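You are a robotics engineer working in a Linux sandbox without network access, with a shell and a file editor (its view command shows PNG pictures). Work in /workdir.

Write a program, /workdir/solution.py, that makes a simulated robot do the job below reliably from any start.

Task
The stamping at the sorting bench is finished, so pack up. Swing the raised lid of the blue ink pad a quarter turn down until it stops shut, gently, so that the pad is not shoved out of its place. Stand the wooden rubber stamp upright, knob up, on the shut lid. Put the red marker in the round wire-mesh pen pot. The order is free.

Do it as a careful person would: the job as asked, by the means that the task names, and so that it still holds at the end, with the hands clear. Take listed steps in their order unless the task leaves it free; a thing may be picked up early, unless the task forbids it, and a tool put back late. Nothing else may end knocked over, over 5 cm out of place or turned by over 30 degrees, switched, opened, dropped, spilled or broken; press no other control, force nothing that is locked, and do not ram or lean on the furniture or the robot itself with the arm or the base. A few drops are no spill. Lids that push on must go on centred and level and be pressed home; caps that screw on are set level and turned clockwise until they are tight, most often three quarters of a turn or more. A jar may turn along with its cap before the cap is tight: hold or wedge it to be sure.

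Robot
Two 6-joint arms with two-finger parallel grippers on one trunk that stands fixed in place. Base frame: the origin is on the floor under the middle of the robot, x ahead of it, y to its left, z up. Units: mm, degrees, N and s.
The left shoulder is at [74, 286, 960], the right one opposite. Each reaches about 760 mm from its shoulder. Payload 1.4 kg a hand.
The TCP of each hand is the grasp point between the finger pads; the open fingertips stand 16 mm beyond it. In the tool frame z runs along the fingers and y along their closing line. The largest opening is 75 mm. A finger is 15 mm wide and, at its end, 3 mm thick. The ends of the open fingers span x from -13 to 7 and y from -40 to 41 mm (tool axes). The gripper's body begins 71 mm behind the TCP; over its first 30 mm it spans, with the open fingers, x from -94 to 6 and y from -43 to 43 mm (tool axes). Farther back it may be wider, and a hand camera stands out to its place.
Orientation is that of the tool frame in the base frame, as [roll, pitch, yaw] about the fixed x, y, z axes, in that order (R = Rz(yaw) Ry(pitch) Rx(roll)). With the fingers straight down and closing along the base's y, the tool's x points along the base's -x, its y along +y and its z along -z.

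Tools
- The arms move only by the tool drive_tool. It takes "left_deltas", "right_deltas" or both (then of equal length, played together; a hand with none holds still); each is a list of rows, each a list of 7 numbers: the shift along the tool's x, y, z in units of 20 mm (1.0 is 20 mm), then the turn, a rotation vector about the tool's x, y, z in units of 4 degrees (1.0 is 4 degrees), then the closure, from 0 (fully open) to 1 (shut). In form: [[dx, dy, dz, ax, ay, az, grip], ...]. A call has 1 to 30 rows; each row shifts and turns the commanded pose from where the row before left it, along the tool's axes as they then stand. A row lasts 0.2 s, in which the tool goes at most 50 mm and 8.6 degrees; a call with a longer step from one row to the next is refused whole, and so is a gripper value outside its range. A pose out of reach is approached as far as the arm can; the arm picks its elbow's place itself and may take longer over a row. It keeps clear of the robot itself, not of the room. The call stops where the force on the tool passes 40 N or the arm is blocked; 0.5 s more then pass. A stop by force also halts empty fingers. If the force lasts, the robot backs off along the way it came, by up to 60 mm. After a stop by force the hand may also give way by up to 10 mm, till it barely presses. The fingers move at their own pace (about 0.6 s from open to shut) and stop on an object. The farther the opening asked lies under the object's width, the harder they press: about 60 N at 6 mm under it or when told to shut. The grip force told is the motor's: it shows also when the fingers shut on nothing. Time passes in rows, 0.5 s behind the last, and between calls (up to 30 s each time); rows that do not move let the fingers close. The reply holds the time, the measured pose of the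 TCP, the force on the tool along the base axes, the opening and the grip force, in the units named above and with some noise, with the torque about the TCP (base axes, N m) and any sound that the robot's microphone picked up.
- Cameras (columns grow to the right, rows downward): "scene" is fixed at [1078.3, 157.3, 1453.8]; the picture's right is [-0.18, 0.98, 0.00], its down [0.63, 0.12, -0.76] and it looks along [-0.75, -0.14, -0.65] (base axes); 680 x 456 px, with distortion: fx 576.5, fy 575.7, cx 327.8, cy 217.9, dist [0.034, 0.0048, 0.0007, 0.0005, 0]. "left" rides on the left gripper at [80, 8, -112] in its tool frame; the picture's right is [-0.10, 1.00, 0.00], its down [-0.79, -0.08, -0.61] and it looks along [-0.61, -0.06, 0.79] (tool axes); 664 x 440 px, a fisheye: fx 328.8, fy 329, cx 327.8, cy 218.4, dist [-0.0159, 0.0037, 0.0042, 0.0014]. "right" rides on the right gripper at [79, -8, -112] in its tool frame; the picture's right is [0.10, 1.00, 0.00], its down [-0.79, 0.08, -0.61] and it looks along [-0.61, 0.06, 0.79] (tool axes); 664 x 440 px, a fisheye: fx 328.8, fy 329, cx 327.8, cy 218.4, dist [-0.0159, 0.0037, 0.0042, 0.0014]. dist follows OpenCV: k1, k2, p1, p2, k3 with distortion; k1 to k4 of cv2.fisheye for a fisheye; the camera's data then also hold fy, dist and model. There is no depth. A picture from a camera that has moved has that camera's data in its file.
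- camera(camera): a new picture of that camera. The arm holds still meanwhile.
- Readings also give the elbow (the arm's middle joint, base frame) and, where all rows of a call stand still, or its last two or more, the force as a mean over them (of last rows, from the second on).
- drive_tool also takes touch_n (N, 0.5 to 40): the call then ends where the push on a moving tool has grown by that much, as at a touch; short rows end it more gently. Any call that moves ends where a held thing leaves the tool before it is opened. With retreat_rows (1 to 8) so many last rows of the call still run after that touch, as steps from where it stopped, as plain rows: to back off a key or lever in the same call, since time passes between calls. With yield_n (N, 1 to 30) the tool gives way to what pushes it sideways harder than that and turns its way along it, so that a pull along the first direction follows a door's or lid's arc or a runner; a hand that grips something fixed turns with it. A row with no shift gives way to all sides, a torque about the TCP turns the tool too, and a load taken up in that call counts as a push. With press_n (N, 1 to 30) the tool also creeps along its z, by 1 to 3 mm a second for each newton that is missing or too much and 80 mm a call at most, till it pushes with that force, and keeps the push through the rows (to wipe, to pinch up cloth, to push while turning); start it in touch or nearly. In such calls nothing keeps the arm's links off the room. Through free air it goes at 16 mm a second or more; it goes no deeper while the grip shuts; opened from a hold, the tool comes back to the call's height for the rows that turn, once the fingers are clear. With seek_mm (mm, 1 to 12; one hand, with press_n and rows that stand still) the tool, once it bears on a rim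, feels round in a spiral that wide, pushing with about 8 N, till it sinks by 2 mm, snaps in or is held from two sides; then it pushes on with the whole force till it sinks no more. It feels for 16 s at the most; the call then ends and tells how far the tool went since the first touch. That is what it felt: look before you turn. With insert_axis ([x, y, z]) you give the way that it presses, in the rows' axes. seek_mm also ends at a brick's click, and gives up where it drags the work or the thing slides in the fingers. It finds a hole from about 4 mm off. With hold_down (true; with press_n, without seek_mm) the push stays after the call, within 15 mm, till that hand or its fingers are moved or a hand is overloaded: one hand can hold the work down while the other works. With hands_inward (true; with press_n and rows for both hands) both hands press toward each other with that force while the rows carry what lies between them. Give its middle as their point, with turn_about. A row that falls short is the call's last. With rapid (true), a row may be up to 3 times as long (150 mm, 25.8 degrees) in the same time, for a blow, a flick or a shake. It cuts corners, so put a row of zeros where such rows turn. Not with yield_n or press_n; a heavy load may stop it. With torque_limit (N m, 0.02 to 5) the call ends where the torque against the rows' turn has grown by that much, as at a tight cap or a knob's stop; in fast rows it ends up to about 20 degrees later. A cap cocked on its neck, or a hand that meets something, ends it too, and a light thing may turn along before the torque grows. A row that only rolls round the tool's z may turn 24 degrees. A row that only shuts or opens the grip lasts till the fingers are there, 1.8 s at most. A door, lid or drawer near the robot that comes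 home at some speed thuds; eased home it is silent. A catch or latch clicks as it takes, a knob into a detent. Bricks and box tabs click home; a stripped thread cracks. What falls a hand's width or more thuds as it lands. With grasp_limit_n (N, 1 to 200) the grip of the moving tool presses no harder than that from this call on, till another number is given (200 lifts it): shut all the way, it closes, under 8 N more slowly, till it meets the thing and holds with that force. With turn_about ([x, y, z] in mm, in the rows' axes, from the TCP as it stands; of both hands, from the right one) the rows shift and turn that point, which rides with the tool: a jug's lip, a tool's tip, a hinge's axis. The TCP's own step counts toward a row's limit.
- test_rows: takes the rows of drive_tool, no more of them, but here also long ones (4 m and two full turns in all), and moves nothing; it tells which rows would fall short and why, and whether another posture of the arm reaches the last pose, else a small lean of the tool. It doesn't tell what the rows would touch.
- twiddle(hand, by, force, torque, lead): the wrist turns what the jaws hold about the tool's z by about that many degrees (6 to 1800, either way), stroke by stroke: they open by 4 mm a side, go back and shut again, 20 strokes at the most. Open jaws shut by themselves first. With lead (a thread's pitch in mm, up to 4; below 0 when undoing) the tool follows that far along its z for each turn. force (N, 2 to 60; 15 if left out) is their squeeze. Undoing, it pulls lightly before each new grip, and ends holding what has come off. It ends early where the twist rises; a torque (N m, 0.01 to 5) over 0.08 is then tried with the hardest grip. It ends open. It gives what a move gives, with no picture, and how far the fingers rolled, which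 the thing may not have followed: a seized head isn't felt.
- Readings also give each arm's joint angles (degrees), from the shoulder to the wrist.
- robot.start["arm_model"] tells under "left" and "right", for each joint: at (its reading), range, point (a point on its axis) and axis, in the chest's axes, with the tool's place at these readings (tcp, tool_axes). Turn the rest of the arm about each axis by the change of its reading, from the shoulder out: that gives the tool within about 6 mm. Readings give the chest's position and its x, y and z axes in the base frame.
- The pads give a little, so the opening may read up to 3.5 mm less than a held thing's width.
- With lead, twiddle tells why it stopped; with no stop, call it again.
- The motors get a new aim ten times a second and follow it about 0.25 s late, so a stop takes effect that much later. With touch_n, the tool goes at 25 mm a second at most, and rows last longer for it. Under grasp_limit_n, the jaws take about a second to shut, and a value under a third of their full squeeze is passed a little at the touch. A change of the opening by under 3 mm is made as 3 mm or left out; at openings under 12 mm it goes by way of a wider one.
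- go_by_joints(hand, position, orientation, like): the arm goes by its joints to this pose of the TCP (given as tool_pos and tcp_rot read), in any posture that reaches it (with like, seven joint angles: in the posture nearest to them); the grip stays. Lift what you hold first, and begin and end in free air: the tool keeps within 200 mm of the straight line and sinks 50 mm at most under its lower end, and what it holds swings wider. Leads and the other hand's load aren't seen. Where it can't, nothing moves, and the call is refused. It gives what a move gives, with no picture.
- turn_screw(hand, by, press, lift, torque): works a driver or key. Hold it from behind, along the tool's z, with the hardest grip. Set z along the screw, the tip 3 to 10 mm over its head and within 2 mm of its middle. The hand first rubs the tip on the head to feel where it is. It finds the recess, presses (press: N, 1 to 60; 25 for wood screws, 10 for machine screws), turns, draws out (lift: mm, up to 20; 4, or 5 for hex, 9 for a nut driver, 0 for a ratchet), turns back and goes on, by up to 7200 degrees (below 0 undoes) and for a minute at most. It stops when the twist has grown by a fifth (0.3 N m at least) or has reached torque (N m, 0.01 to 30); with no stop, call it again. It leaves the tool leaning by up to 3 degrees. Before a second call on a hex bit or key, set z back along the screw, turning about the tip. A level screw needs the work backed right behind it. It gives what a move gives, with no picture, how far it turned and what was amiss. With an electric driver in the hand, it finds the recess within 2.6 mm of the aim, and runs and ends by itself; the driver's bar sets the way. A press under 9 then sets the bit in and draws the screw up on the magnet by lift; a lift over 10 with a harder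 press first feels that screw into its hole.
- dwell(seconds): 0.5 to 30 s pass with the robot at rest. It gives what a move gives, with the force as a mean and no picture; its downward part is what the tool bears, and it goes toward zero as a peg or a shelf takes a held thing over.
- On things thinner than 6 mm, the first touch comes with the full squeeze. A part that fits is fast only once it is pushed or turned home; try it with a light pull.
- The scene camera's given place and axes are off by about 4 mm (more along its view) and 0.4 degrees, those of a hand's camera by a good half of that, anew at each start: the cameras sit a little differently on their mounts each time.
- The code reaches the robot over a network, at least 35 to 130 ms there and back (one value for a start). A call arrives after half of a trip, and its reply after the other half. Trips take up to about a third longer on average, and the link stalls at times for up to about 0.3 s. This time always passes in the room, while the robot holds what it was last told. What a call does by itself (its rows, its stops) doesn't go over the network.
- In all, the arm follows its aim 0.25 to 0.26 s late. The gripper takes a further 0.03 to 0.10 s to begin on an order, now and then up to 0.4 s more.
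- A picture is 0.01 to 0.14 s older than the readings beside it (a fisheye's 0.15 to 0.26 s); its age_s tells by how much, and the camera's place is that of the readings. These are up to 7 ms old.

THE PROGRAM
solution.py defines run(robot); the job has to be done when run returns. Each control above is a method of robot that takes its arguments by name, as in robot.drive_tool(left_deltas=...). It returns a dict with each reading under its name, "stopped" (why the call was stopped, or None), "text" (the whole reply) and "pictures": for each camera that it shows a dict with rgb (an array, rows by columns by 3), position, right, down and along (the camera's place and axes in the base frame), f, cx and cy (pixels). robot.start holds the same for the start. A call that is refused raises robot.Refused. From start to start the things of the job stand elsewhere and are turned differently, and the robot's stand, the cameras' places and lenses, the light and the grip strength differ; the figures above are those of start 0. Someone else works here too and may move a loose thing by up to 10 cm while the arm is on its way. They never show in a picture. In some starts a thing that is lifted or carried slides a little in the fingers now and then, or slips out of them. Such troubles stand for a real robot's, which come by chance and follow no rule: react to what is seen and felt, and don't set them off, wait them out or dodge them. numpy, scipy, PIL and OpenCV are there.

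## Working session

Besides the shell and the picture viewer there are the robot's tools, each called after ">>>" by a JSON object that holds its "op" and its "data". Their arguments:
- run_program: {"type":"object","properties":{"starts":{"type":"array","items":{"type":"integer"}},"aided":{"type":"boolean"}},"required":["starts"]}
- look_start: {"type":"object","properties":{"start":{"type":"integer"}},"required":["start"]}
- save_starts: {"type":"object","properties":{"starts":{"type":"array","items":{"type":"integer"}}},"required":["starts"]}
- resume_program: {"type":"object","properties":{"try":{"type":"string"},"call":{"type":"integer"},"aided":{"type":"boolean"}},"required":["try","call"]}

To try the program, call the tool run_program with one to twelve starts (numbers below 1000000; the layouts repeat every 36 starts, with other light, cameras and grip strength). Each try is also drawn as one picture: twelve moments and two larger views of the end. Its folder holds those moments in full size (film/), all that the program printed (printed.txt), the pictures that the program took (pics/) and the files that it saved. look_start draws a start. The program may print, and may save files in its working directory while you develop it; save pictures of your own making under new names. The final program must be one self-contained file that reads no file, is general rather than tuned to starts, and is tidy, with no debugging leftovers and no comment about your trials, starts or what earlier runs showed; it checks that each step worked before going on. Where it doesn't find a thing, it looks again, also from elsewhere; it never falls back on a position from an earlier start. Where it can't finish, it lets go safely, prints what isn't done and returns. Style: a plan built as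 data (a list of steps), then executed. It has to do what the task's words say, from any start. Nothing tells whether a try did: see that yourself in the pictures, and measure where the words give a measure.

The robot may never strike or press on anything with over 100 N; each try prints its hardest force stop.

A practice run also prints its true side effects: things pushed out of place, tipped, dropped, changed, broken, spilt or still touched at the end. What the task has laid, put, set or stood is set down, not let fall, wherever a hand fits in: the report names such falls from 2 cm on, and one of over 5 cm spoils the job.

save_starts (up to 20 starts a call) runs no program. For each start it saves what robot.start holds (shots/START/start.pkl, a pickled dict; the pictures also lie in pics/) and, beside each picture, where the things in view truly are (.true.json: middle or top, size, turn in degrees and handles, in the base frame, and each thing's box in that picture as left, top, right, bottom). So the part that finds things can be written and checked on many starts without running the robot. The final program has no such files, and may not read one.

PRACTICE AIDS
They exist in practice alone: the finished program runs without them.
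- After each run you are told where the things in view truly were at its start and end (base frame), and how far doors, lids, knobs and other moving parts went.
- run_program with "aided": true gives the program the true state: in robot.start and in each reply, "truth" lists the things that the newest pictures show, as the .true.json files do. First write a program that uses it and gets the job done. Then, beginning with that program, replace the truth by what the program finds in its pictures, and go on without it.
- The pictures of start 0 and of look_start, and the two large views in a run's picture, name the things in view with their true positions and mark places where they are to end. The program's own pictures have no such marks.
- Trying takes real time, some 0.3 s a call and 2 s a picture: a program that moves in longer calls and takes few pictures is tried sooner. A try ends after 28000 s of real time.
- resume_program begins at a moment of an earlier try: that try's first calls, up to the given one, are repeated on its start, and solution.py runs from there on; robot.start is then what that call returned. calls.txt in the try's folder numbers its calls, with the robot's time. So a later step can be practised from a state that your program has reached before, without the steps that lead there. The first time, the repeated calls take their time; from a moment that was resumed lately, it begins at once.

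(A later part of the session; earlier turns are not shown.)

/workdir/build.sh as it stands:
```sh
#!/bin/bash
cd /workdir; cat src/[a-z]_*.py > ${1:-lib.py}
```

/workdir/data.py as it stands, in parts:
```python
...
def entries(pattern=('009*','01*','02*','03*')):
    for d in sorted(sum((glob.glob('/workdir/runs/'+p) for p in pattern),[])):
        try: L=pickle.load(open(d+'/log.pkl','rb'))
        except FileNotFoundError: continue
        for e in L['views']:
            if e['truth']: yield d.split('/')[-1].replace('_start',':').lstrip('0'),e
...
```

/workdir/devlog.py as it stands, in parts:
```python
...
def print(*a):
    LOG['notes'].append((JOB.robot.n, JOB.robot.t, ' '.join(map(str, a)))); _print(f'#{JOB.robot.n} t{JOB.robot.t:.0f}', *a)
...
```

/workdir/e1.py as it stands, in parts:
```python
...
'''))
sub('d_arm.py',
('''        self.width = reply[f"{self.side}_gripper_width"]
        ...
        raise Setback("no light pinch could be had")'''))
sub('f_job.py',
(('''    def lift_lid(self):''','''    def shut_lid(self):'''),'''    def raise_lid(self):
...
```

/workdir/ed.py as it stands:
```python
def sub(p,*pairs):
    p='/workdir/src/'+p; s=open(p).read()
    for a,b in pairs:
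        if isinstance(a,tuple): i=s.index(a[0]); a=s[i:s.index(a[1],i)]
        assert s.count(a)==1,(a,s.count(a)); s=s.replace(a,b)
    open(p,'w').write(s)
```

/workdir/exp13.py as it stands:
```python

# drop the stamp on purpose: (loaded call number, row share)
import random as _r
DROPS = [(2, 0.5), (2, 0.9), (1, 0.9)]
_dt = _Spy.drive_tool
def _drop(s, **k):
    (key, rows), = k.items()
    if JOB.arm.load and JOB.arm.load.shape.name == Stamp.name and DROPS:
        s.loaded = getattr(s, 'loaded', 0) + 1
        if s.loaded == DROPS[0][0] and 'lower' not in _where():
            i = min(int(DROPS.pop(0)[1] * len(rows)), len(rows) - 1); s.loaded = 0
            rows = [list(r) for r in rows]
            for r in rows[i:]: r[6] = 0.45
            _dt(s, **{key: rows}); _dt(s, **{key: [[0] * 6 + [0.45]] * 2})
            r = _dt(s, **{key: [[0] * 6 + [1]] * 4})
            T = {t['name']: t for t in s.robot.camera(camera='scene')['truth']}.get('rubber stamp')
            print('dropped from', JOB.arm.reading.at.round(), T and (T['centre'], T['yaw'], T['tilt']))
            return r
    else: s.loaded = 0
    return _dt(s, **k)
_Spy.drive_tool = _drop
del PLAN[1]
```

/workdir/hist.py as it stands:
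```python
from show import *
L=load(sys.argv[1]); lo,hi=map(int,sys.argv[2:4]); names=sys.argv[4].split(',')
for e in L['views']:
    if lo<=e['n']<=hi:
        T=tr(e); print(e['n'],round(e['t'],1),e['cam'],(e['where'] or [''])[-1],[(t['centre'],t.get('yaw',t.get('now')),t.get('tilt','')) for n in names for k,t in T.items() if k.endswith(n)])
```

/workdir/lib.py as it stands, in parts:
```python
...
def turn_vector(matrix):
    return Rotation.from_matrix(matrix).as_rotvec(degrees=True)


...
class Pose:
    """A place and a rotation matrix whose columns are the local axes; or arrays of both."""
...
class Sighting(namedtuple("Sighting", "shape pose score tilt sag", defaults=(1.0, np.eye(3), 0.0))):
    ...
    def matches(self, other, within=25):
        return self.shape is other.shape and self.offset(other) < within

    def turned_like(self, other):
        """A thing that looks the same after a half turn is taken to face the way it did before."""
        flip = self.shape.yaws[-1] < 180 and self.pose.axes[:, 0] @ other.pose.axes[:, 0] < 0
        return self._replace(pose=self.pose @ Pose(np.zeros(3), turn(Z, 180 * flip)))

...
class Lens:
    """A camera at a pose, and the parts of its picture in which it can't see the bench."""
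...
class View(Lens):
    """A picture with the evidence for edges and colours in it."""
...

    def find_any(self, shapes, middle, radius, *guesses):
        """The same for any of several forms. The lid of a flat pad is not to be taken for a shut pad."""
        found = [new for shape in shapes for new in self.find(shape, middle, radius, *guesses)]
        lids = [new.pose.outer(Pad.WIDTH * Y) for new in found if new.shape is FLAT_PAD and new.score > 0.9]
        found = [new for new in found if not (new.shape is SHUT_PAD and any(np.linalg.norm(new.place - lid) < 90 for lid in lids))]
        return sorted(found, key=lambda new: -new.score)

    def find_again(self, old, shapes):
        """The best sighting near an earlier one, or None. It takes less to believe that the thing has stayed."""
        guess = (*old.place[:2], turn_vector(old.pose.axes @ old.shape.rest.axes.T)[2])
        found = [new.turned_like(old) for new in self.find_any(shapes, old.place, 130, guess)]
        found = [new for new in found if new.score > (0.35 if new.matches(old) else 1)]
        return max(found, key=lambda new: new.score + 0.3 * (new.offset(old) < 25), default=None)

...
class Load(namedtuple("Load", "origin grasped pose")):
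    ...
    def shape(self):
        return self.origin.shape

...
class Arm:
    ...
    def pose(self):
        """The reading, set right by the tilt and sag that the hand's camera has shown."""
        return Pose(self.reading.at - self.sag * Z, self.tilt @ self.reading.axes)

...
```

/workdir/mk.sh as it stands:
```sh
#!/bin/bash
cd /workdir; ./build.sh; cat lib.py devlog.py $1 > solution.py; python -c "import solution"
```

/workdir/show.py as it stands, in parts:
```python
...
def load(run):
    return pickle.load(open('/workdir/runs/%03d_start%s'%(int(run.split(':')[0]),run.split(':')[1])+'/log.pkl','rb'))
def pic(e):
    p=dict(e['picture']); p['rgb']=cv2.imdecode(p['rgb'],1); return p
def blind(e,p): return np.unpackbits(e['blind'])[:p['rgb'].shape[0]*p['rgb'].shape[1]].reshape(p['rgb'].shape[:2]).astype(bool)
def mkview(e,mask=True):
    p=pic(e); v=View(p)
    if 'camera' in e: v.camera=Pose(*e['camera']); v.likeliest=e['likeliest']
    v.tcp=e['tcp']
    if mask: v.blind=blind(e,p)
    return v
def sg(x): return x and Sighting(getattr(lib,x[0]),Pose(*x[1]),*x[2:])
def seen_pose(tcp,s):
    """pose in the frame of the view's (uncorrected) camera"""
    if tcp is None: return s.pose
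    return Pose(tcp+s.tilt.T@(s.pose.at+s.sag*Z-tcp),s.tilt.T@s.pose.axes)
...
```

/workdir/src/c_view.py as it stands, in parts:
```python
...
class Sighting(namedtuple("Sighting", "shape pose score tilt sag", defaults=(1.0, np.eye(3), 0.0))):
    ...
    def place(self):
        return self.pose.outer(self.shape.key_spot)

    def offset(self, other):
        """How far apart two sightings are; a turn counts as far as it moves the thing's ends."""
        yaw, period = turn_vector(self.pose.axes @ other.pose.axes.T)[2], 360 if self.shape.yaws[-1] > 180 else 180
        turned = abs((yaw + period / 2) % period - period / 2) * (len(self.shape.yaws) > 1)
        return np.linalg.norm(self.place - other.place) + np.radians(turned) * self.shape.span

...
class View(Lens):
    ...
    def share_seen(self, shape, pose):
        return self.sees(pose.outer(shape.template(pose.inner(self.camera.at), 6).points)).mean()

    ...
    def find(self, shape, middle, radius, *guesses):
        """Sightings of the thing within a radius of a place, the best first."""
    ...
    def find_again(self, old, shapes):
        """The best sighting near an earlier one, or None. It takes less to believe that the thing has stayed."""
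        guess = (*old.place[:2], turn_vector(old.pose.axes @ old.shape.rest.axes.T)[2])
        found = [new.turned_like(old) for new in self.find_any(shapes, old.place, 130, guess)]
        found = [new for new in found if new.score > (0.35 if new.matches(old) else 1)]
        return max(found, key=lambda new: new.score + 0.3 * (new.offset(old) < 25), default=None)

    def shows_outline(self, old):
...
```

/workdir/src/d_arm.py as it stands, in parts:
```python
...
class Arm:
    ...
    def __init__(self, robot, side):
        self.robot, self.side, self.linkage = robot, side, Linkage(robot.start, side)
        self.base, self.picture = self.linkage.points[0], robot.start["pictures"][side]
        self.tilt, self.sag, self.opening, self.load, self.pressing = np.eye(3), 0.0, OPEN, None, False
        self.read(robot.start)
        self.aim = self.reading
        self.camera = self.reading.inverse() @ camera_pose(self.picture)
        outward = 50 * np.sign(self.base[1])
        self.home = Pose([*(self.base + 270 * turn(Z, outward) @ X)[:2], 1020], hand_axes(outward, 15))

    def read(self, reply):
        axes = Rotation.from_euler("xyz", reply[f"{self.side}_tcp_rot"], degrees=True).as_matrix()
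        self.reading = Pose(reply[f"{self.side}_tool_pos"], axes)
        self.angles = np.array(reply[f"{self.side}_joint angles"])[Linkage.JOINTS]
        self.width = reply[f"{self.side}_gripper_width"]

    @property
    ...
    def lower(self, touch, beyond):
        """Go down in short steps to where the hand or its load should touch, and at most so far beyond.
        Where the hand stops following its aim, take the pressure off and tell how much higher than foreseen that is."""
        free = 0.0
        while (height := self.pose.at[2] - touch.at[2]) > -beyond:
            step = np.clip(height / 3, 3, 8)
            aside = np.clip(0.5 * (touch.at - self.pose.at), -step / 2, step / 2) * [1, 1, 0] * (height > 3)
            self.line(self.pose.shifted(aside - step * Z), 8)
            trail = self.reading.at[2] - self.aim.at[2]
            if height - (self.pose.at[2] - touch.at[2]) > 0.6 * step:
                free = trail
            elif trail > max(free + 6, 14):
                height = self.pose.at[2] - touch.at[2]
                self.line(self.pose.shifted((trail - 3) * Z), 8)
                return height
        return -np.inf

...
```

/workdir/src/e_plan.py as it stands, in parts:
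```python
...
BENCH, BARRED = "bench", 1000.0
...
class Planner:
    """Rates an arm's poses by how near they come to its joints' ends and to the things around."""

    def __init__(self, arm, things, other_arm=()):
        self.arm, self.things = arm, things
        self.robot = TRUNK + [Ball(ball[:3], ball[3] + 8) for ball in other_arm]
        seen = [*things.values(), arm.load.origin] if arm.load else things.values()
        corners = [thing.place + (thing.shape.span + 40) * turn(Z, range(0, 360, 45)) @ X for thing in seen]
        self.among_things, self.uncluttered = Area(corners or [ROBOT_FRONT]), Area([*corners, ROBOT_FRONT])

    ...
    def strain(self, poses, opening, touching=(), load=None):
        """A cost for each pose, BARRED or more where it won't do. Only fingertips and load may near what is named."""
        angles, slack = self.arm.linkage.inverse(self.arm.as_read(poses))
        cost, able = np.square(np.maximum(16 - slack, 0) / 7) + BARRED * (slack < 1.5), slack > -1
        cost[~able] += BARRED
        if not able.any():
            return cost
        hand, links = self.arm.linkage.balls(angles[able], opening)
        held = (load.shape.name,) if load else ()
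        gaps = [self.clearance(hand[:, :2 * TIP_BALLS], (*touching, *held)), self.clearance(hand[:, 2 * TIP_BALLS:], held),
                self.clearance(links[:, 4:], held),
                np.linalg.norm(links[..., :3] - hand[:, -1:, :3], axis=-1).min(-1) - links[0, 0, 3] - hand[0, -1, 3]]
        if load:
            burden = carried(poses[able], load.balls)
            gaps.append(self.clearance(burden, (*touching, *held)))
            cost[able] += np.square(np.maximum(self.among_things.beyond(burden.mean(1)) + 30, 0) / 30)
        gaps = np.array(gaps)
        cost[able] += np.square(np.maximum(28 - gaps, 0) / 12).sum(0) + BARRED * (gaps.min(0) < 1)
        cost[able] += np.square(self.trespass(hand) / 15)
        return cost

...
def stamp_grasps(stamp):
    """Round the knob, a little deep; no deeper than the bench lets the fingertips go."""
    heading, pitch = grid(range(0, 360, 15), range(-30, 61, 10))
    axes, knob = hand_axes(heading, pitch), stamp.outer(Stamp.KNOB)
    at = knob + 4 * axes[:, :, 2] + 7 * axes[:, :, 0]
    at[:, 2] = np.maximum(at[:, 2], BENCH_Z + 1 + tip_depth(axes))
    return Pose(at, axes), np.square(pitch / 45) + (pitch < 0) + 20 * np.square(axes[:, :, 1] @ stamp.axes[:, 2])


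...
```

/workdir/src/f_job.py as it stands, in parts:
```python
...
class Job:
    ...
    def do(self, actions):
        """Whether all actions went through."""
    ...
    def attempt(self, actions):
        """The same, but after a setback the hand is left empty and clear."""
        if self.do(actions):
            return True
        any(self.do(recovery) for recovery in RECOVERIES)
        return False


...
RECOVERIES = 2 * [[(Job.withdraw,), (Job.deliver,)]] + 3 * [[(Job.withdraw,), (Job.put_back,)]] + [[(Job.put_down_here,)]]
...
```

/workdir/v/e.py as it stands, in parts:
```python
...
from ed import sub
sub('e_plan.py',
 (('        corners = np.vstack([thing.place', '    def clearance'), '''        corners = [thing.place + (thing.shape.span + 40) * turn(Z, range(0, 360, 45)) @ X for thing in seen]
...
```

View /workdir/v/s.png

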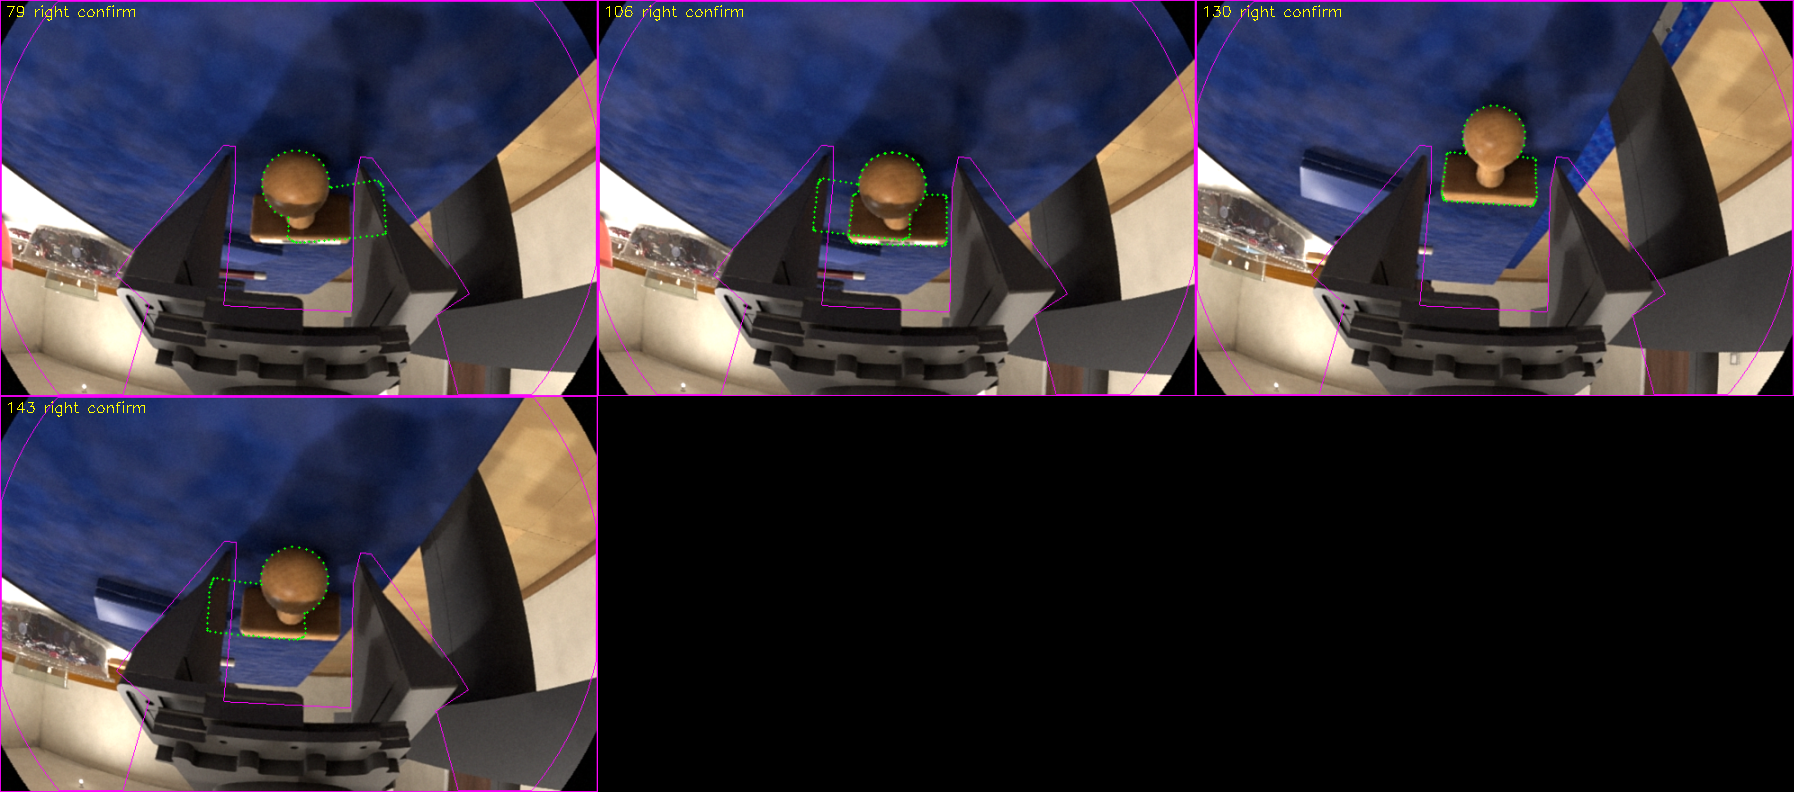

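```bash
cd /workdir; export OMP_NUM_THREADS=1 OPENBLAS_NUM_THREADS=1; sed -n 1,45p src/c_view.py; cat > v/t.py <<'E'
from show import *
L=load('40:4')
for e in L['views']:
    if e['n'] in (79,106,143,169,195,220):
        f=e['finds'][-1]; old=sg(f['old']); v=mkview(e)
        guess = (*old.place[:2], turn_vector(old.pose.axes @ old.shape.rest.axes.T)[2])
        print(e['n'],[(round(s.score,2),round(v.share_seen(s.shape,seen_pose(v.tcp,s)),2),round(s.offset(old))) for s in v.find(old.shape,old.place,130,guess)])
E
PYTHONPATH=. python v/t.py; cat bench2.py
```

```text
# ---------------------------------------------------------------- finding things in a picture

class Sighting(namedtuple("Sighting", "shape pose score tilt sag", defaults=(1.0, np.eye(3), 0.0))):
    """Where a thing was seen and how well, and how much the hand that saw it was tilted and too low."""

    @property
    def place(self):
        return self.pose.outer(self.shape.key_spot)

    def offset(self, other):
        """How far apart two sightings are; a turn counts as far as it moves the thing's ends."""
        yaw, period = turn_vector(self.pose.axes @ other.pose.axes.T)[2], 360 if self.shape.yaws[-1] > 180 else 180
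        turned = abs((yaw + period / 2) % period - period / 2) * (len(self.shape.yaws) > 1)
        return np.linalg.norm(self.place - other.place) + np.radians(turned) * self.shape.span

    def matches(self, other, within=25):
        return self.shape is other.shape and self.offset(other) < within

    def turned_like(self, other):
        """A thing that looks the same after a half turn is taken to face the way it did before."""
        flip = self.shape.yaws[-1] < 180 and self.pose.axes[:, 0] @ other.pose.axes[:, 0] < 0
        return self._replace(pose=self.pose @ Pose(np.zeros(3), turn(Z, 180 * flip)))

    def overlaps(self, other):
        middles = other.pose.inner(self.pose.outer(self.shape.balls[:, :3]))
        return other.shape.solids[0].distance(middles).min() <= 0


def camera_pose(picture):
    axes = np.column_stack([picture["right"], picture["down"], picture["along"]])
    return Pose(picture["position"], Rotation.from_matrix(axes).as_matrix())


def colour_maps(rgb):
    r, g, b = cv2.split(cv2.GaussianBlur(rgb, (0, 0), 0.8))
    warm, light = (r - b) / (r + b + 10), (r + g + b) / 3
    redness = (r - g) / (r + g + 10)
    cloth = abs(warm + 0.42) <= max(0.2, np.percentile(abs(warm + 0.42), 2))
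    blueness, glow = warm / np.median(warm[cloth]), np.log2((light + 1) / np.median(light[cloth] + 1))
    tin = ramp(-warm, -0.1, 0.0)
    return [ramp(warm, 0.05, 0.15) * ramp(redness, -0.03, 0.01) * ramp(redness, 0.36, 0.26) * ramp(g - b, 0, 6) * ramp(r, 45, 75),
            ramp(redness, 0.08, 0.2) * ramp(warm, 0.03, 0.14) * ramp((g - b) / (r + 10), 0.2, 0.1),
            ramp(light, 60, 110) * ramp(abs(warm), 0.25, 0.15),
"""bench2.py tag every: for pads, the best sighting of each form"""
from data import *
from multiprocessing import Pool
FS=(OPEN_PAD,SHUT_PAD,FLAT_PAD)
def one(x):
    key,e=x; T=tr(e); st=state(T,'ink pad')
    if not st: return
    sh,pose=st; p=pic(e); l=Lens(p,Pose(*e['camera']) if 'camera' in e else camera_pose(p)); l.blind=blind(e,p)
    share=View.share_seen(l,sh,pose)
    if share<0.55 or (e['cam']!='scene' and np.linalg.norm(l.camera.at-pose.at)>450): return
    s=state(T,'rubber stamp')
    if s and s[0] is STAMP_ON_LID: return
    v=mkview(e); t=Sighting(sh,pose)
    F=[[(s.score,np.linalg.norm(s.place-t.place),s._replace(shape=sh).offset(t),t.pose.inner(s.place)[:2].round()) for s in v.find(f,t.place,130)] for f in FS]
    return dict(key=key,n=e['n'],scene=e['cam']=='scene',true=FS.index(sh),share=share,F=F,where=e['where'],eye=pose.inner(v.camera.at))
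if __name__=='__main__':
    R=[r for r in Pool(2).map(one,[*entries(),*shots()][::int(sys.argv[2])],4) if r]; pickle.dump(R,open(f'v/b2_{sys.argv[1]}.pkl','wb')); print(len(R))Traceback (most recent call last):
  File "/workdir/v/t.py", line 1, in <module>
    from show import *
  File "/workdir/show.py", line 2, in <module>
    from dev import *
  File "/workdir/dev.py", line 2, in <module>
    from lib import *
  File "/workdir/lib.py", line 8, in <module>
    import cv2
ModuleNotFoundError: No module named 'cv2'
```

```bash
cd /workdir; export OMP_NUM_THREADS=1 OPENBLAS_NUM_THREADS=1; cp v/t.py t_tmp.py; python t_tmp.py; cat bench.py; cat data.py
```

```text
79 [(1.57, 0.67, 38), (1.45, 0.71, 39), (1.34, 0.71, 40), (1.23, 1.0, 2), (1.22, 1.0, 2), (1.18, 1.0, 3), (0.37, 0.72, 166)]
106 [(1.54, 0.71, 39), (1.36, 0.69, 36), (1.27, 1.0, 1), (1.26, 1.0, 1), (1.04, 1.0, 2), (0.42, 0.72, 151), (0.33, 0.75, 158)]
143 [(1.67, 0.7, 37), (1.61, 0.69, 36), (1.53, 0.71, 30), (1.24, 1.0, 2), (1.22, 1.0, 2), (0.77, 1.0, 4), (0.34, 0.76, 159)]
169 [(1.68, 0.7, 36), (1.67, 0.7, 36), (1.15, 1.0, 1), (1.14, 1.0, 1), (1.13, 1.0, 1), (0.33, 0.78, 161), (0.26, 1.0, 40)]
195 [(1.74, 0.69, 34), (1.69, 0.68, 37), (1.62, 0.69, 36), (1.31, 1.0, 1), (1.28, 1.0, 0), (1.18, 1.0, 2), (0.42, 0.76, 160)]
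220 [(1.66, 0.68, 30), (1.61, 0.69, 37), (1.6, 0.71, 33), (1.14, 1.0, 1), (1.13, 1.0, 1), (0.48, 0.78, 163), (0.36, 0.76, 159)]
"""bench.py name tag [every] : best true and best false score round the true place"""
from data import *
from multiprocessing import Pool
NAME={'pad':'ink pad','stamp':'rubber stamp','marker':'red marker','pot':'pen pot'}[sys.argv[1]]
def sn(shape): return [k for k in 'OPEN_PAD FLAT_PAD SHUT_PAD MARKER POT FULL_POT STAMP STAMP_ON_LID STAMP_ON_SIDE STAMP_ON_END'.split() if getattr(lib,k) is shape][0]
def one(x):
    key,e=x; T=tr(e); st=state(T,NAME)
    if not st: return
    sh,pose=st; p=pic(e); l=Lens(p,Pose(*e['camera']) if 'camera' in e else camera_pose(p)); l.blind=blind(e,p)
    share=View.share_seen(l,sh,pose)
    if share<0.55 or (e['cam']!='scene' and np.linalg.norm(l.camera.at-pose.at)>450): return
    v=mkview(e); t=Sighting(sh,pose)
    if NAME=='ink pad' and (s:=state(T,'rubber stamp')) and s[0] is STAMP_ON_LID: v.hide_balls(carried(s[1],Stamp.balls))
    forms=FORMS[NAME] if sh is not STAMP_ON_LID else (STAMP_ON_LID,STAMP_ON_SIDE)
    F=[s for f in forms for s in v.find(f,t.place,130)]
    good=lambda s: s.shape is sh and s.offset(t)<(45 if e['cam']!='scene' else 25)
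    pos=max([s for s in F if good(s)],key=lambda s:s.score,default=None)
    near=lambda s: np.linalg.norm(s.place-t.place)<40
    form=max([s.score for s in F if s.shape is not sh],default=0)
    far=max([s.score for s in F if s.shape is sh and not good(s) and (pos is None or s.offset(pos)>25)],default=0)
    return dict(key=key,n=e['n'],scene=e['cam']=='scene',shape=sn(sh),share=share,pos=pos.score if pos else 0,form=form,far=far,where=(e['where'] or [''])[-1],err=pos and pos.offset(t))
def report(R):
    for shape,scene in sorted({(r['shape'],r['scene']) for r in R}):
        Q=[r for r in R if r['shape']==shape and r['scene']==scene]; g=lambda k: np.array([r[k] for r in Q])
        print(shape,'scene' if scene else 'hand',len(Q),'pos',np.percentile(g('pos'),[0,5,25,50]).round(2),'form',np.percentile(g('form'),[50,95,100]).round(2),'far',np.percentile(g('far'),[50,95,100]).round(2),
              'margin',np.percentile(g('pos')-np.maximum(g('form'),g('far')),[0,5,25]).round(2),'err',np.percentile([r['err'] or 0 for r in Q],[50,95]).round(1))
        print('    worst',[(r['key'],r['n'],round(r['pos'],2),round(r['form'],2),round(r['far'],2)) for r in sorted(Q,key=lambda r:r['pos']-max(r['form'],r['far'],0.7))[:4]])
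if __name__=='__main__':
    every=int(sys.argv[3]) if len(sys.argv)>3 else 1
    R=[r for r in Pool(2).map(one,[*entries(),*shots()][::every],4) if r]; pickle.dump(R,open(f'v/b_{sys.argv[1]}_{sys.argv[2]}.pkl','wb')); report(R)
from show import *
def entries(pattern=('009*','01*','02*','03*')):
    for d in sorted(sum((glob.glob('/workdir/runs/'+p) for p in pattern),[])):
        try: L=pickle.load(open(d+'/log.pkl','rb'))
        except FileNotFoundError: continue
        for e in L['views']:
            if e['truth']: yield d.split('/')[-1].replace('_start',':').lstrip('0'),e
def shots():
    for i in range(36):
        p=dict(pickle.load(open(f'/workdir/shots/{i}/start.pkl','rb'))['pictures']['scene']); b=Lens(p,camera_pose(p)).blind
        p['rgb']=cv2.imencode('.png',np.asarray(p['rgb'],np.uint8))[1]
        T=truth(i); T.setdefault('ink pad lid',{'now':85})
        yield f's:{i}',dict(n=0,cam='scene',picture=p,tcp=None,blind=np.packbits(b),truth=T,where=['shot'])
def state(T,name):
    """true (shape,pose) if at rest in a known form"""
    if name not in T: return None
    t=T[name]
    if name=='ink pad':
        if 'ink pad lid' not in T: return None
        a=T['ink pad lid']['now']; sh=OPEN_PAD if 65<a<100 else SHUT_PAD if a<3 else FLAT_PAD if a>170 else None
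        return sh and (sh,true_pose(T,sh))
    if name=='rubber stamp':
        z=t['foot_top_z'][0]
        if t['tilt']<3 and abs(z-720)<2: return STAMP,true_pose(T,STAMP)
        if t['tilt']<3 and abs(z-735)<2: return STAMP_ON_LID,true_pose(T,STAMP)@STAMP_ON_LID.rest
        return None
    if name=='red marker': return (MARKER,true_pose(T,MARKER)) if t['tilt']>85 and t['centre'][2]<730 else None
    return POT,true_pose(T,POT)
```

```bash
cd /workdir; export OMP_NUM_THREADS=1 OPENBLAS_NUM_THREADS=1; cat > t_tmp.py <<'E'
from data import *
n=0
for key,e in entries(('03[3-9]*','040*')):
    F=e['finds']
    for a,b in zip(F,F[1:]):
        if a['kind']=='find_any' and b['kind']=='find_again':
            try: old=sg(b['old']); c=[sg(x).turned_like(old) for x in a['all']]
            except AttributeError: continue
            c=[s for s in c if s.score>(0.35 if s.matches(old) else 1)]
            if not c: continue
            n+=1
            if all(s.shape is c[0].shape and s.offset(c[0])<12 for s in c): continue
            p=pic(e); l=Lens(p,Pose(*b['camera'])); l.blind=blind(e,p)
            sh=[max(View.share_seen(l,s.shape,s.pose),0.65) for s in c]
            i=np.argmax([s.score+0.3*(s.offset(old)<25) for s in c]); j=np.argmax([s.score*h+0.3*(s.offset(old)<25) for s,h in zip(c,sh)])
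            if c[i].shape is not c[j].shape or c[i].offset(c[j])>10:
                print(key,e['n'],e['cam'],e['where'][-1],b['old'][0],[(a['all'][[x[2] for x in a['all']].index(c[k].score)][0],round(c[k].score,2),round(sh[k],2),round(c[k].offset(old))) for k in (i,j)])
print(n)
E
python t_tmp.py
```

```text
37:20 25 scene glance SHUT_PAD [('SHUT_PAD', 0.75, 0.79, 11), ('SHUT_PAD', 0.69, 0.9, 16)]
39:34 31 left confirm MARKER [('MARKER', 2.48, 0.71, 1), ('MARKER', 2.32, 0.79, 12)]
40:4 79 right confirm STAMP_ON_SIDE [('STAMP_ON_SIDE', 1.57, 0.65, 38), ('STAMP_ON_SIDE', 1.23, 1.0, 2)]
40:4 143 right confirm STAMP_ON_SIDE [('STAMP_ON_SIDE', 1.67, 0.68, 37), ('STAMP_ON_SIDE', 1.24, 1.0, 2)]
40:4 169 right confirm STAMP_ON_SIDE [('STAMP_ON_SIDE', 1.68, 0.68, 36), ('STAMP_ON_SIDE', 1.15, 1.0, 1)]
40:4 195 right confirm STAMP_ON_SIDE [('STAMP_ON_SIDE', 1.74, 0.72, 34), ('STAMP_ON_SIDE', 1.31, 1.0, 1)]
40:4 220 right confirm STAMP_ON_SIDE [('STAMP_ON_SIDE', 1.66, 0.68, 30), ('STAMP_ON_SIDE', 1.14, 1.0, 1)]
1296
```

```bash
cd /workdir; export OMP_NUM_THREADS=1 OPENBLAS_NUM_THREADS=1; cat > t_tmp.py <<'E'
from ed import sub
sub('c_view.py',('''        return max(found, key=lambda new: new.score + 0.3 * (new.offset(old) < 25), default=None)
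''','''        merits = [new.score + 0.3 if new.offset(old) < 25 else new.score * self.share_seen(new.shape, new.pose) for new in found]
        return found[np.argmax(merits)] if found else None
'''))
sub('d_arm.py',('''        self.width = reply[f"{self.side}_gripper_width"]
''','''        self.width, self.upthrust = reply[f"{self.side}_gripper_width"], reply[f"{self.side}_contact_force"][2]
'''),
('elif trail > max(free + 6, 14):','elif trail > max(free + 6, 14) or (trail > free + 3 and self.upthrust > 12):'),
('''        self.read(robot.start)
''','''        self.axes_at_setbacks = []
        self.read(robot.start)
'''))
sub('e_plan.py',('''        cost[~able] += BARRED
''','''        cost[~able] += BARRED
        failures = sum(np.linalg.norm(poses.axes - axes, axis=(-2, -1)) < 0.45 for axes in self.arm.axes_at_setbacks)
        cost += np.maximum(failures - 1, 0)
'''),
('''"""Rates an arm's poses by how near they come to its joints' ends and to the things around."""''','''"""Rates an arm's poses by how near they come to its joints' ends, to the things around and to what has failed."""'''))
sub('f_job.py',('''        any(self.do(recovery) for recovery in RECOVERIES)
''','''        self.arm.axes_at_setbacks.append(self.arm.pose.axes)
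        any(self.do(recovery) for recovery in RECOVERIES)
'''))
E
python t_tmp.py; cat runs/040_start5/printed.txt; cat runs/040_start6/printed.txt; python hist.py 40:5 190 235 stamp,pad | cut -c1-200 | tail -22
```

```text
#17 t45 setback: the ink pad has been moved
#21 t57 setback: the lid is not seen to be shut
#71 t141 dropped from [ 373. -117.  828.] ([401.0, -90.0, 759.0], 77.0, 0)
#71 t141 setback: the right arm stopped short: the rubber stamp slipped out
#76 t149 setback: the stamp is not standing on the lid
#97 t190 dropped from [392. -99. 819.] ([516.0, -10.0, 759.0], 74.0, 0)
#97 t190 setback: the right arm stopped short: the rubber stamp slipped out
#102 t199 setback: the stamp is not standing on the lid
#127 t243 dropped from [518. -18. 767.] ([557.0, -27.0, 736.0], 77.0, 89)
#127 t243 setback: the right arm stopped short: the rubber stamp slipped out
#132 t251 setback: the stamp is not standing on the lid
#227 t408 setback: the stamp is not standing on the lid
#277 t495 All done.
#52 t112 dropped from [ 402. -248.  821.] ([375.0, -172.0, 759.0], 75.0, 0)
#52 t112 setback: the right arm stopped short: the rubber stamp slipped out
#57 t125 setback: the stamp is not standing on the lid
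#80 t173 dropped from [ 373. -175.  821.] ([411.0, -167.0, 736.0], 55.0, 89)
#80 t173 setback: the right arm stopped short: the rubber stamp slipped out
#85 t184 setback: the stamp is not standing on the lid
#114 t235 dropped from [ 430. -181.  736.] ([357.0, -173.0, 736.0], 12.0, 89)
#114 t235 setback: the right arm stopped short: the rubber stamp slipped out
#119 t247 setback: the stamp is not standing on the lid
#174 t343 All done.
199 360.7 scene glance [([545.0, -15.0, 736.0], 30.0, 89), ([566.0, -126.0, 726.0], 93.0, 0)]
200 360.7 right confirm [([545.0, -15.0, 736.0], 30.0, 89), ([566.0, -126.0, 726.0], 93.0, 0)]
203 367.6 scene glance [([548.0, -6.0, 777.0], 4.0, 88), ([566.0, -126.0, 726.0], 93.0, 0)]
205 374.6 scene glance [([491.0, -39.0, 801.0], 49.0, 26), ([566.0, -126.0, 726.0], 93.0, 0)]
206 374.6 right look [([491.0, -39.0, 801.0], 49.0, 26), ([566.0, -126.0, 726.0], 93.0, 0)]
208 379.1 scene glance [([571.0, -115.0, 797.0], 49.0, 26), ([566.0, -126.0, 726.0], 93.0, 0)]
209 379.1 right confirm [([571.0, -115.0, 797.0], 49.0, 26), ([566.0, -126.0, 726.0], 93.0, 0)]
218 388.3 scene glance [([579.0, -115.0, 784.0], 49.0, 29), ([566.0, -126.0, 726.0], 93.0, 0)]
219 388.3 right confirm [([579.0, -115.0, 784.0], 49.0, 29), ([566.0, -126.0, 726.0], 93.0, 0)]
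225 403.6 right check_stamp [([628.0, -114.0, 759.0], 82.0, 0), ([566.0, -126.0, 726.0], 93.0, 0)]
227 408.3 right check_stamp [([628.0, -114.0, 759.0], 82.0, 0), ([566.0, -126.0, 726.0], 93.0, 0)]
229 416.6 scene locate [([628.0, -114.0, 759.0], 82.0, 0), ([566.0, -126.0, 726.0], 93.0, 0)]
231 425.5 scene glance [([628.0, -114.0, 759.0], 82.0, 0), ([566.0, -126.0, 726.0], 93.0, 0)]
232 425.5 right look [([628.0, -114.0, 759.0], 82.0, 0), ([566.0, -126.0, 726.0], 93.0, 0)]
234 429.8 scene glance [([628.0, -114.0, 759.0], 82.0, 0), ([566.0, -126.0, 726.0], 93.0, 0)]
235 429.8 right confirm [([628.0, -114.0, 759.0], 82.0, 0), ([566.0, -126.0, 726.0], 93.0, 0)]
```

```bash
cd /workdir; export OMP_NUM_THREADS=1 OPENBLAS_NUM_THREADS=1; ./build.sh; python show.py 40:5 views "[200,203,206,209,219,225]" 0.8; python show.py 40:5 moves 195 224 | cut -c1-150; python hist.py 40:5 132 200 stamp | cut -c1-200 | awk 'NR%3==0'; cat src/b_shapes.py | sed -n 60,179p
```

```text
[200, 203, 206, 209, 219, 225]
195 357.9 r 1 do/pick/lower [557.7, -33.5, 734.5] lag [1.7, 1.9, 10.2] 0.7 F [0, -1, 3] w 66.0  
196 358.7 r 1 do/pick/lower [557.6, -33.2, 734.2] lag [1.6, 2.2, 12.9] 0.7 F [-7, -2, 3] w 66.0  
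197 359.5 r 1 do/pick/lower [557.8, -32.7, 734.1] lag [1.8, 2.7, 15.8] 0.7 F [-1, -2, 5] w 66.0  
198 360.7 r 3 do/pick/lower [557.6, -33.1, 734.8] lag [1.6, 2.3, 3.7] 0.7 F [5, 2, 1] w 66.0  
201 365.4 r 7 do/pick/grip [554.3, -32.2, 734.5] lag [-1.7, 3.2, 3.4] 0.9 F [0, 0, 0] w 29.4  
202 367.6 r 8 attempt/do/pick [549.8, -36.1, 777.5] lag [-6.2, -0.7, -13.6] 2.0 F [6, 2, -3] w 29.4  
204 374.6 r 25 set_down/face/travel [487.1, -48.8, 821.2] lag [0.2, 1.7, 2.5] 0.7 F [0, 2, 0] w 29.4  
207 379.1 r 7 do/set_down/travel [568.8, -127.6, 815.6] lag [-3.2, -1.4, -1.5] 0.4 F [-3, -2, 2] w 29.4  
210 382.1 r 1 do/set_down/settle [573.0, -128.3, 815.6] lag [-3.8, -1.1, -1.1] 0.9 F [-4, -2, 3] w 29.4  
211 383.1 r 2 do/set_down/lower [573.0, -128.5, 807.8] lag [-3.7, -0.5, -0.9] 1.0 F [-3, 0, 1] w 29.4  
212 384.0 r 2 do/set_down/lower [573.0, -128.8, 802.6] lag [-3.5, 0.0, 0.1] 0.8 F [-4, -1, 2] w 29.4  
213 384.8 r 1 do/set_down/lower [573.5, -128.6, 801.4] lag [-2.8, 0.8, 3.5] 0.1 F [-3, -2, 3] w 29.4  
214 385.6 r 1 do/set_down/lower [575.1, -128.1, 801.3] lag [-0.8, 2.1, 7.6] 0.7 F [-1, 1, 4] w 29.4  
215 386.5 r 1 do/set_down/lower [575.8, -127.6, 800.8] lag [1.1, 3.5, 11.2] 1.6 F [-3, -1, 5] w 29.4  
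216 387.3 r 1 do/set_down/lower [576.2, -127.6, 800.7] lag [3.0, 4.7, 15.1] 2.1 F [-1, 0, 3] w 29.4  
217 388.3 r 2 do/set_down/lower [575.8, -128.5, 801.6] lag [2.6, 3.8, 3.9] 2.1 F [5, 4, -5] w 29.4  
220 391.7 r 3 set_down/let_go/grip [574.4, -129.9, 800.0] lag [1.2, 2.4, 2.3] 1.4 F [2, 2, -3] w 32.5  
221 393.6 r 6 set_down/let_go/grip [572.2, -131.3, 796.8] lag [-1.0, 1.0, -0.9] 0.5 F [0, 0, 0] w 55.8  
222 395.7 r 7 do/set_down/let_go [527.7, -124.4, 813.4] lag [-1.1, 0.2, -6.0] 0.5 F [3, 2, -3] w 55.5  
223 397.0 r 4 do/set_down/let_go [527.7, -123.6, 864.1] lag [-1.1, 1.0, -5.3] 0.5 F [2, 0, -5] w 55.5  
224 403.6 r 29 check_stamp/overlook/travel [534.4, -126.6, 874.1] lag [-0.7, 1.7, 2.2] 0.6 F [6, 2, 0] w 74.7  
136 273.4 scene glance [([557.0, -27.0, 736.0], 77.0, 89)]
140 278.0 left confirm [([557.0, -27.0, 736.0], 77.0, 89)]
153 291.9 scene glance [([557.0, -27.0, 736.0], 77.0, 89)]
178 329.9 scene locate [([545.0, -15.0, 736.0], 30.0, 89)]
184 346.0 scene glance [([545.0, -15.0, 736.0], 30.0, 89)]
189 350.3 right confirm [([545.0, -15.0, 736.0], 30.0, 89)]
    def __init__(self, foot, radius, height):
        self.foot, self.radius, self.height = np.array(foot, float), radius, height

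    def distance(self, points):
        x, y, z = np.moveaxis(points - self.foot, -1, 0)
        return np.hypot(np.maximum(np.hypot(x, y) - self.radius, 0), z - np.clip(z, 0, self.height))


def seen_outline(solids, eye, step, silhouette):
    points, tangents = map(np.vstack, zip(*(solid.outline(eye, step) for solid in solids)))
    hidden = np.any([solid.covers(eye, points, silhouette) for solid in solids], axis=0)
    shown = ~hidden | hidden.all()
    return points[shown], tangents[shown]


def ring(radius, height, step):
    spokes = turn(Z, spaced(0, 360, np.degrees(step / radius))) @ X
    return radius * spokes + height * Z, np.cross(Z, spokes)


def painted(*groups):
    spots = np.vstack([np.reshape(points, (-1, 3)) for _, points in groups]).astype(float)
    return spots, np.concatenate([np.full(np.size(points) // 3, colour) for colour, points in groups])


class Pad:
    """The ink pad: origin under its middle, x along the hinge, the hinge at +y."""
    name = "ink pad"
    HALF_LENGTH, HALF_WIDTH, WIDTH, HINGE_Z, FELT_Z, TOP = 55.0, 36.0, 72.0, 8.0, 10.0, 15.0
    rest, key_spot, key_colour, span = ORIGIN, 8 * Z, TIN, 66.0

    def __init__(self, lid_angle, lid_colour, fair):
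        self.lid_angle, self.lid_colour, self.fair = lid_angle, lid_colour, fair
        self.yaws = np.arange(0, 360 if lid_angle else 180, 7.5)
        a, b = self.HALF_LENGTH, self.HALF_WIDTH
        self.lid = Pose(np.array([0, b, self.HINGE_Z]), turn(X, -lid_angle))
        self.solids = [Box([-a, -b, 0], [a, b, self.TOP])] if not lid_angle else [
            Box([-a, -b, 5], [a, b, 7]),
            Box([5.5 - a, 4.5 - b, 8.8], [a - 5.5, b - 4.5, self.FELT_Z]),
            Box([0.5 - a, 0.5 - 2 * b, 0], [a - 0.5, -1, 7.5], self.lid)]

    def template(self, eye, step):
        face = np.array(list(product([-36, -12, 12, 36], [-18, 18], [self.FELT_Z])))
        lid = self.lid.outer(face - [0, self.HALF_WIDTH, 5])
        behind = 122 if self.lid_angle > 90 else 50
        around = [*product([-35, 35], [-50, behind], [0]), (-69, 0, 0), (69, 0, 0)]
        hidden = self.solids[-1].covers(eye, face, False)
        faces = [(FELT, face[~hidden]), (HIDDEN, face[hidden]), (self.lid_colour, lid[::2])] if self.lid_angle else [(LID, lid)]
        return Template(*seen_outline(self.solids, eye, 2 * step, False), *painted(*faces, (CLOTH, around)))


class Stamp:
    """The stamp: origin under its foot, z up to the knob, x along the block."""
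    name = "rubber stamp"
    KNOB, KNOB_RADIUS = 60.5 * Z, 16.3
    key_spot, key_colour, span = 20 * Z, WOOD, 45.0
    solids = [Box([-30, -15, 3], [30, 15, 16]), Ball(KNOB, KNOB_RADIUS), Ball(47 * Z, 11), Ball(36 * Z, 7), Ball(25 * Z, 8)]
    balls = np.array([[0, 0, 60.5, 17], [0, 0, 36, 12], *product([-22, 0, 22], [-7, 7], [10], [10])], float)

    def __init__(self, rest, fair):
        self.rest, self.fair, self.upright = rest, fair, rest.axes[2, 2] > 0.99
        self.yaws = np.arange(0, 180 if self.upright else 360, 15.0)

    def template(self, eye, step):
        points, tangents = seen_outline(self.solids, eye, step, True)
        middles = np.where(points[:, 2:] > 30, self.KNOB, 12 * Z)
        away = np.cross(tangents, unit(points - eye))
        around = points + 6 * unit(away * np.sum(away * (points - middles), axis=1, keepdims=True))
        around = around[points[:, 2] < 22]
        wood = [*product([-22, 22], [-8, 8], [16]), *product([-8, 8], [-8, 8], [61]), (0, 0, 40), (0, 0, 20)]
        return Template(points, tangents, *painted((WOOD, wood), (CLOTH, around[::max(1, len(around) // 6)])))


class Marker:
    """The marker: origin at the white end, z along it to the cap's end."""
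    name = "red marker"
    LENGTH, RADIUS, BARREL = 164.5, 7.0, (20.0, 118.5)
    rest = Pose(np.array([-LENGTH / 2, 0, RADIUS]), turn(Y, 90))
    key_spot, key_colour, span, yaws, fair = LENGTH / 2 * Z, RED, LENGTH / 2, np.arange(0, 360, 5.0), 0.38
    solids = [Post((0, 0, 0), RADIUS + 1, LENGTH)]
    balls = np.array([[0, 0, z, 8] for z in np.linspace(7, LENGTH - 7, 12)])

    def template(self, eye, step):
        side = unit(np.cross(Z, eye))
        front = np.cross(side, Z) * self.RADIUS

        def along(low, high, offsets, gap):
            return np.array([z * Z + offset * side for z in spaced(low, high, gap) for offset in offsets])

        sides = along(2, self.LENGTH - 2, (-self.RADIUS, self.RADIUS), 3 * step)
        bands = [z * Z + front + offset * side for z in self.BARREL for offset in (-2, 2)]
        ends = [z * Z + front * np.sign((eye[2] - z) * (1 if z else -1)) * -0.8 for z in (0, self.LENGTH)]
        tangents = [Z] * len(sides) + [side] * (len(bands) + len(ends))
        return Template(np.vstack([sides, bands, ends]), np.array(tangents), *painted(
            (WHITE, along(2, 14, (-2, 2), 6) + front), (RED, along(*self.BARREL, (-4, 4), 17) + 0.8 * front),
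            (GREY, along(122, self.LENGTH, (-3, 3), 14) + 0.9 * front), (CLOTH, along(0, self.LENGTH, (-14, 14), 55))))


class Pot:
    """The pen pot: origin under its middle."""
    name = "pen pot"
    RADIUS, HEIGHT = 40.0, 98.0
    rest, key_spot, key_colour, span, yaws, fair = ORIGIN, 2 * Z, GREY, RADIUS, np.zeros(1), 0.32

    def __init__(self, *contents):
        self.solids = [Post((0, 0, 0), self.RADIUS + 1, self.HEIGHT), *contents]

    def template(self, eye, step):
        rim, rim_tangents = ring(self.RADIUS - 1.5, self.HEIGHT - 2, 2 * step)
        across = 2.4 * unit(np.cross(rim_tangents, rim - eye))
        foot, foot_tangents = ring(self.RADIUS, 1.5, step)
        foot[foot @ eye < self.RADIUS ** 2, 2] = 8
        return Template(np.vstack([rim + across, rim - across, foot]), np.vstack([rim_tangents, rim_tangents, foot_tangents]),
                        *painted((GREY, rim[::max(1, len(rim) // 10)]), (GREY, ring(30, 2, 20)[0]), (CLOTH, ring(52, 0, 32)[0])))


SHUT_PAD, OPEN_PAD, FLAT_PAD = PAD_FORMS = Pad(0.0, LID, 0.48), Pad(85.0, TIN, 0.42), Pad(180.0, LID, 0.40)
MARKER, POT, FULL_POT = Marker(), Pot(), Pot(Post(Pot.HEIGHT * Z, 68, 70))
STAMP, STAMP_ON_LID = Stamp(ORIGIN, 0.36), Stamp(Pose(Pad.TOP * Z), 0.36)
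STAMP_ON_SIDE, STAMP_ON_END = Stamp(Pose([0, 20, 16], turn(X, 90)), 0.39), Stamp(Pose([-20, 0, 35], turn(Y, 108.5)), 0.43)
```

View /workdir/v/s.png

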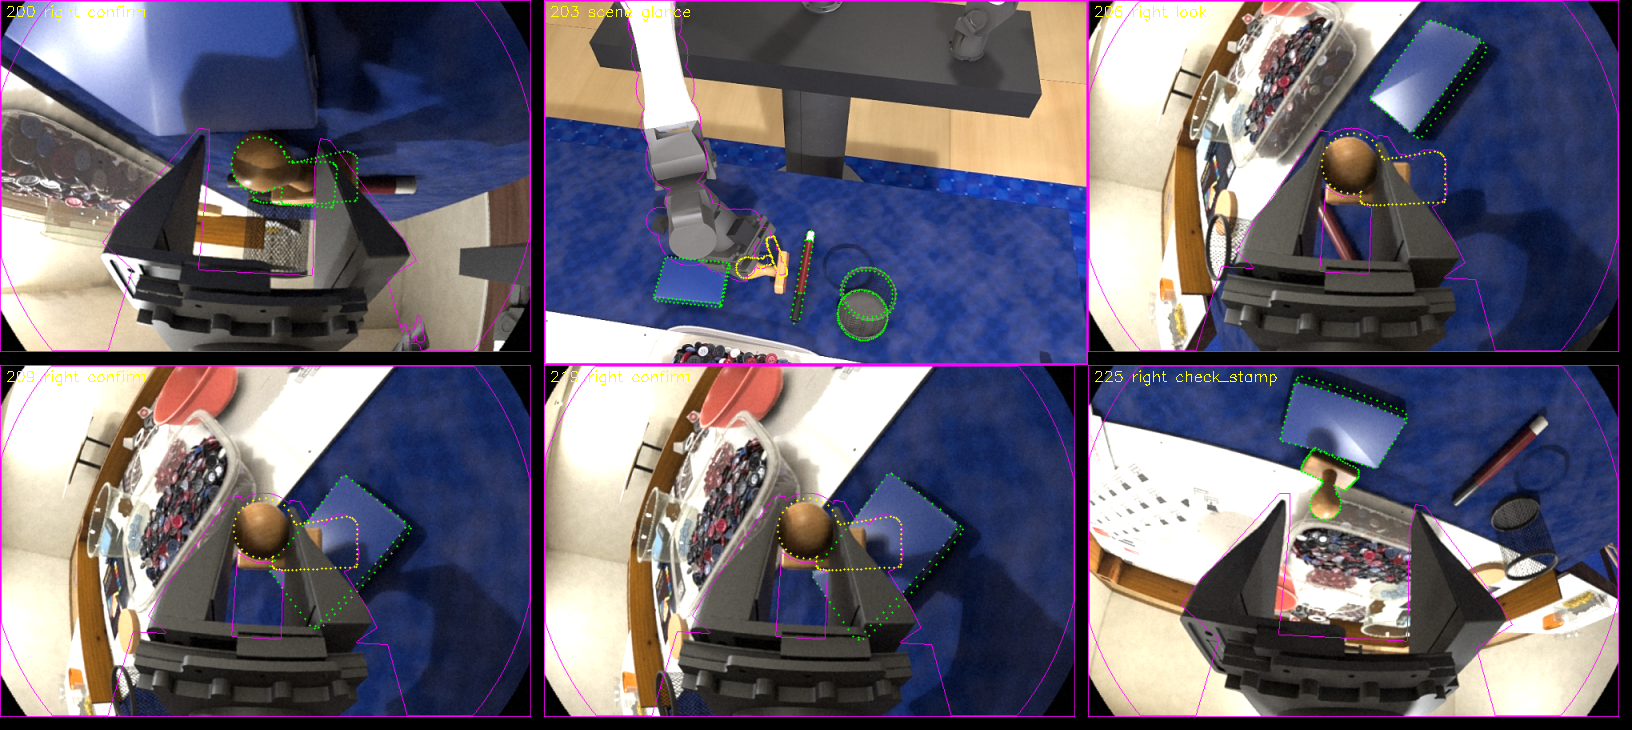

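```bash
cd /workdir; export OMP_NUM_THREADS=1 OPENBLAS_NUM_THREADS=1; cat > t_tmp.py <<'E'
from ed import sub
sub('e_plan.py',('''    """Round the knob, a little deep; no deeper than the bench lets the fingertips go."""''','''    """Round the knob and square to the stem, a little deep; no deeper than the bench lets the fingertips go."""'''),
('''    return Pose(at, axes), np.square(pitch / 45) + (pitch < 0) + 20 * np.square(axes[:, :, 1] @ stamp.axes[:, 2])
''','''    skew = abs(axes[:, :, 1] @ stamp.axes[:, 2])
    return Pose(at, axes), np.square(pitch / 45) + (pitch < 0) + 40 * np.square(skew) + BARRED * (skew > 0.25)
'''))
E
python t_tmp.py; ./mk.sh exp13.py
```

```text
(no output)
```

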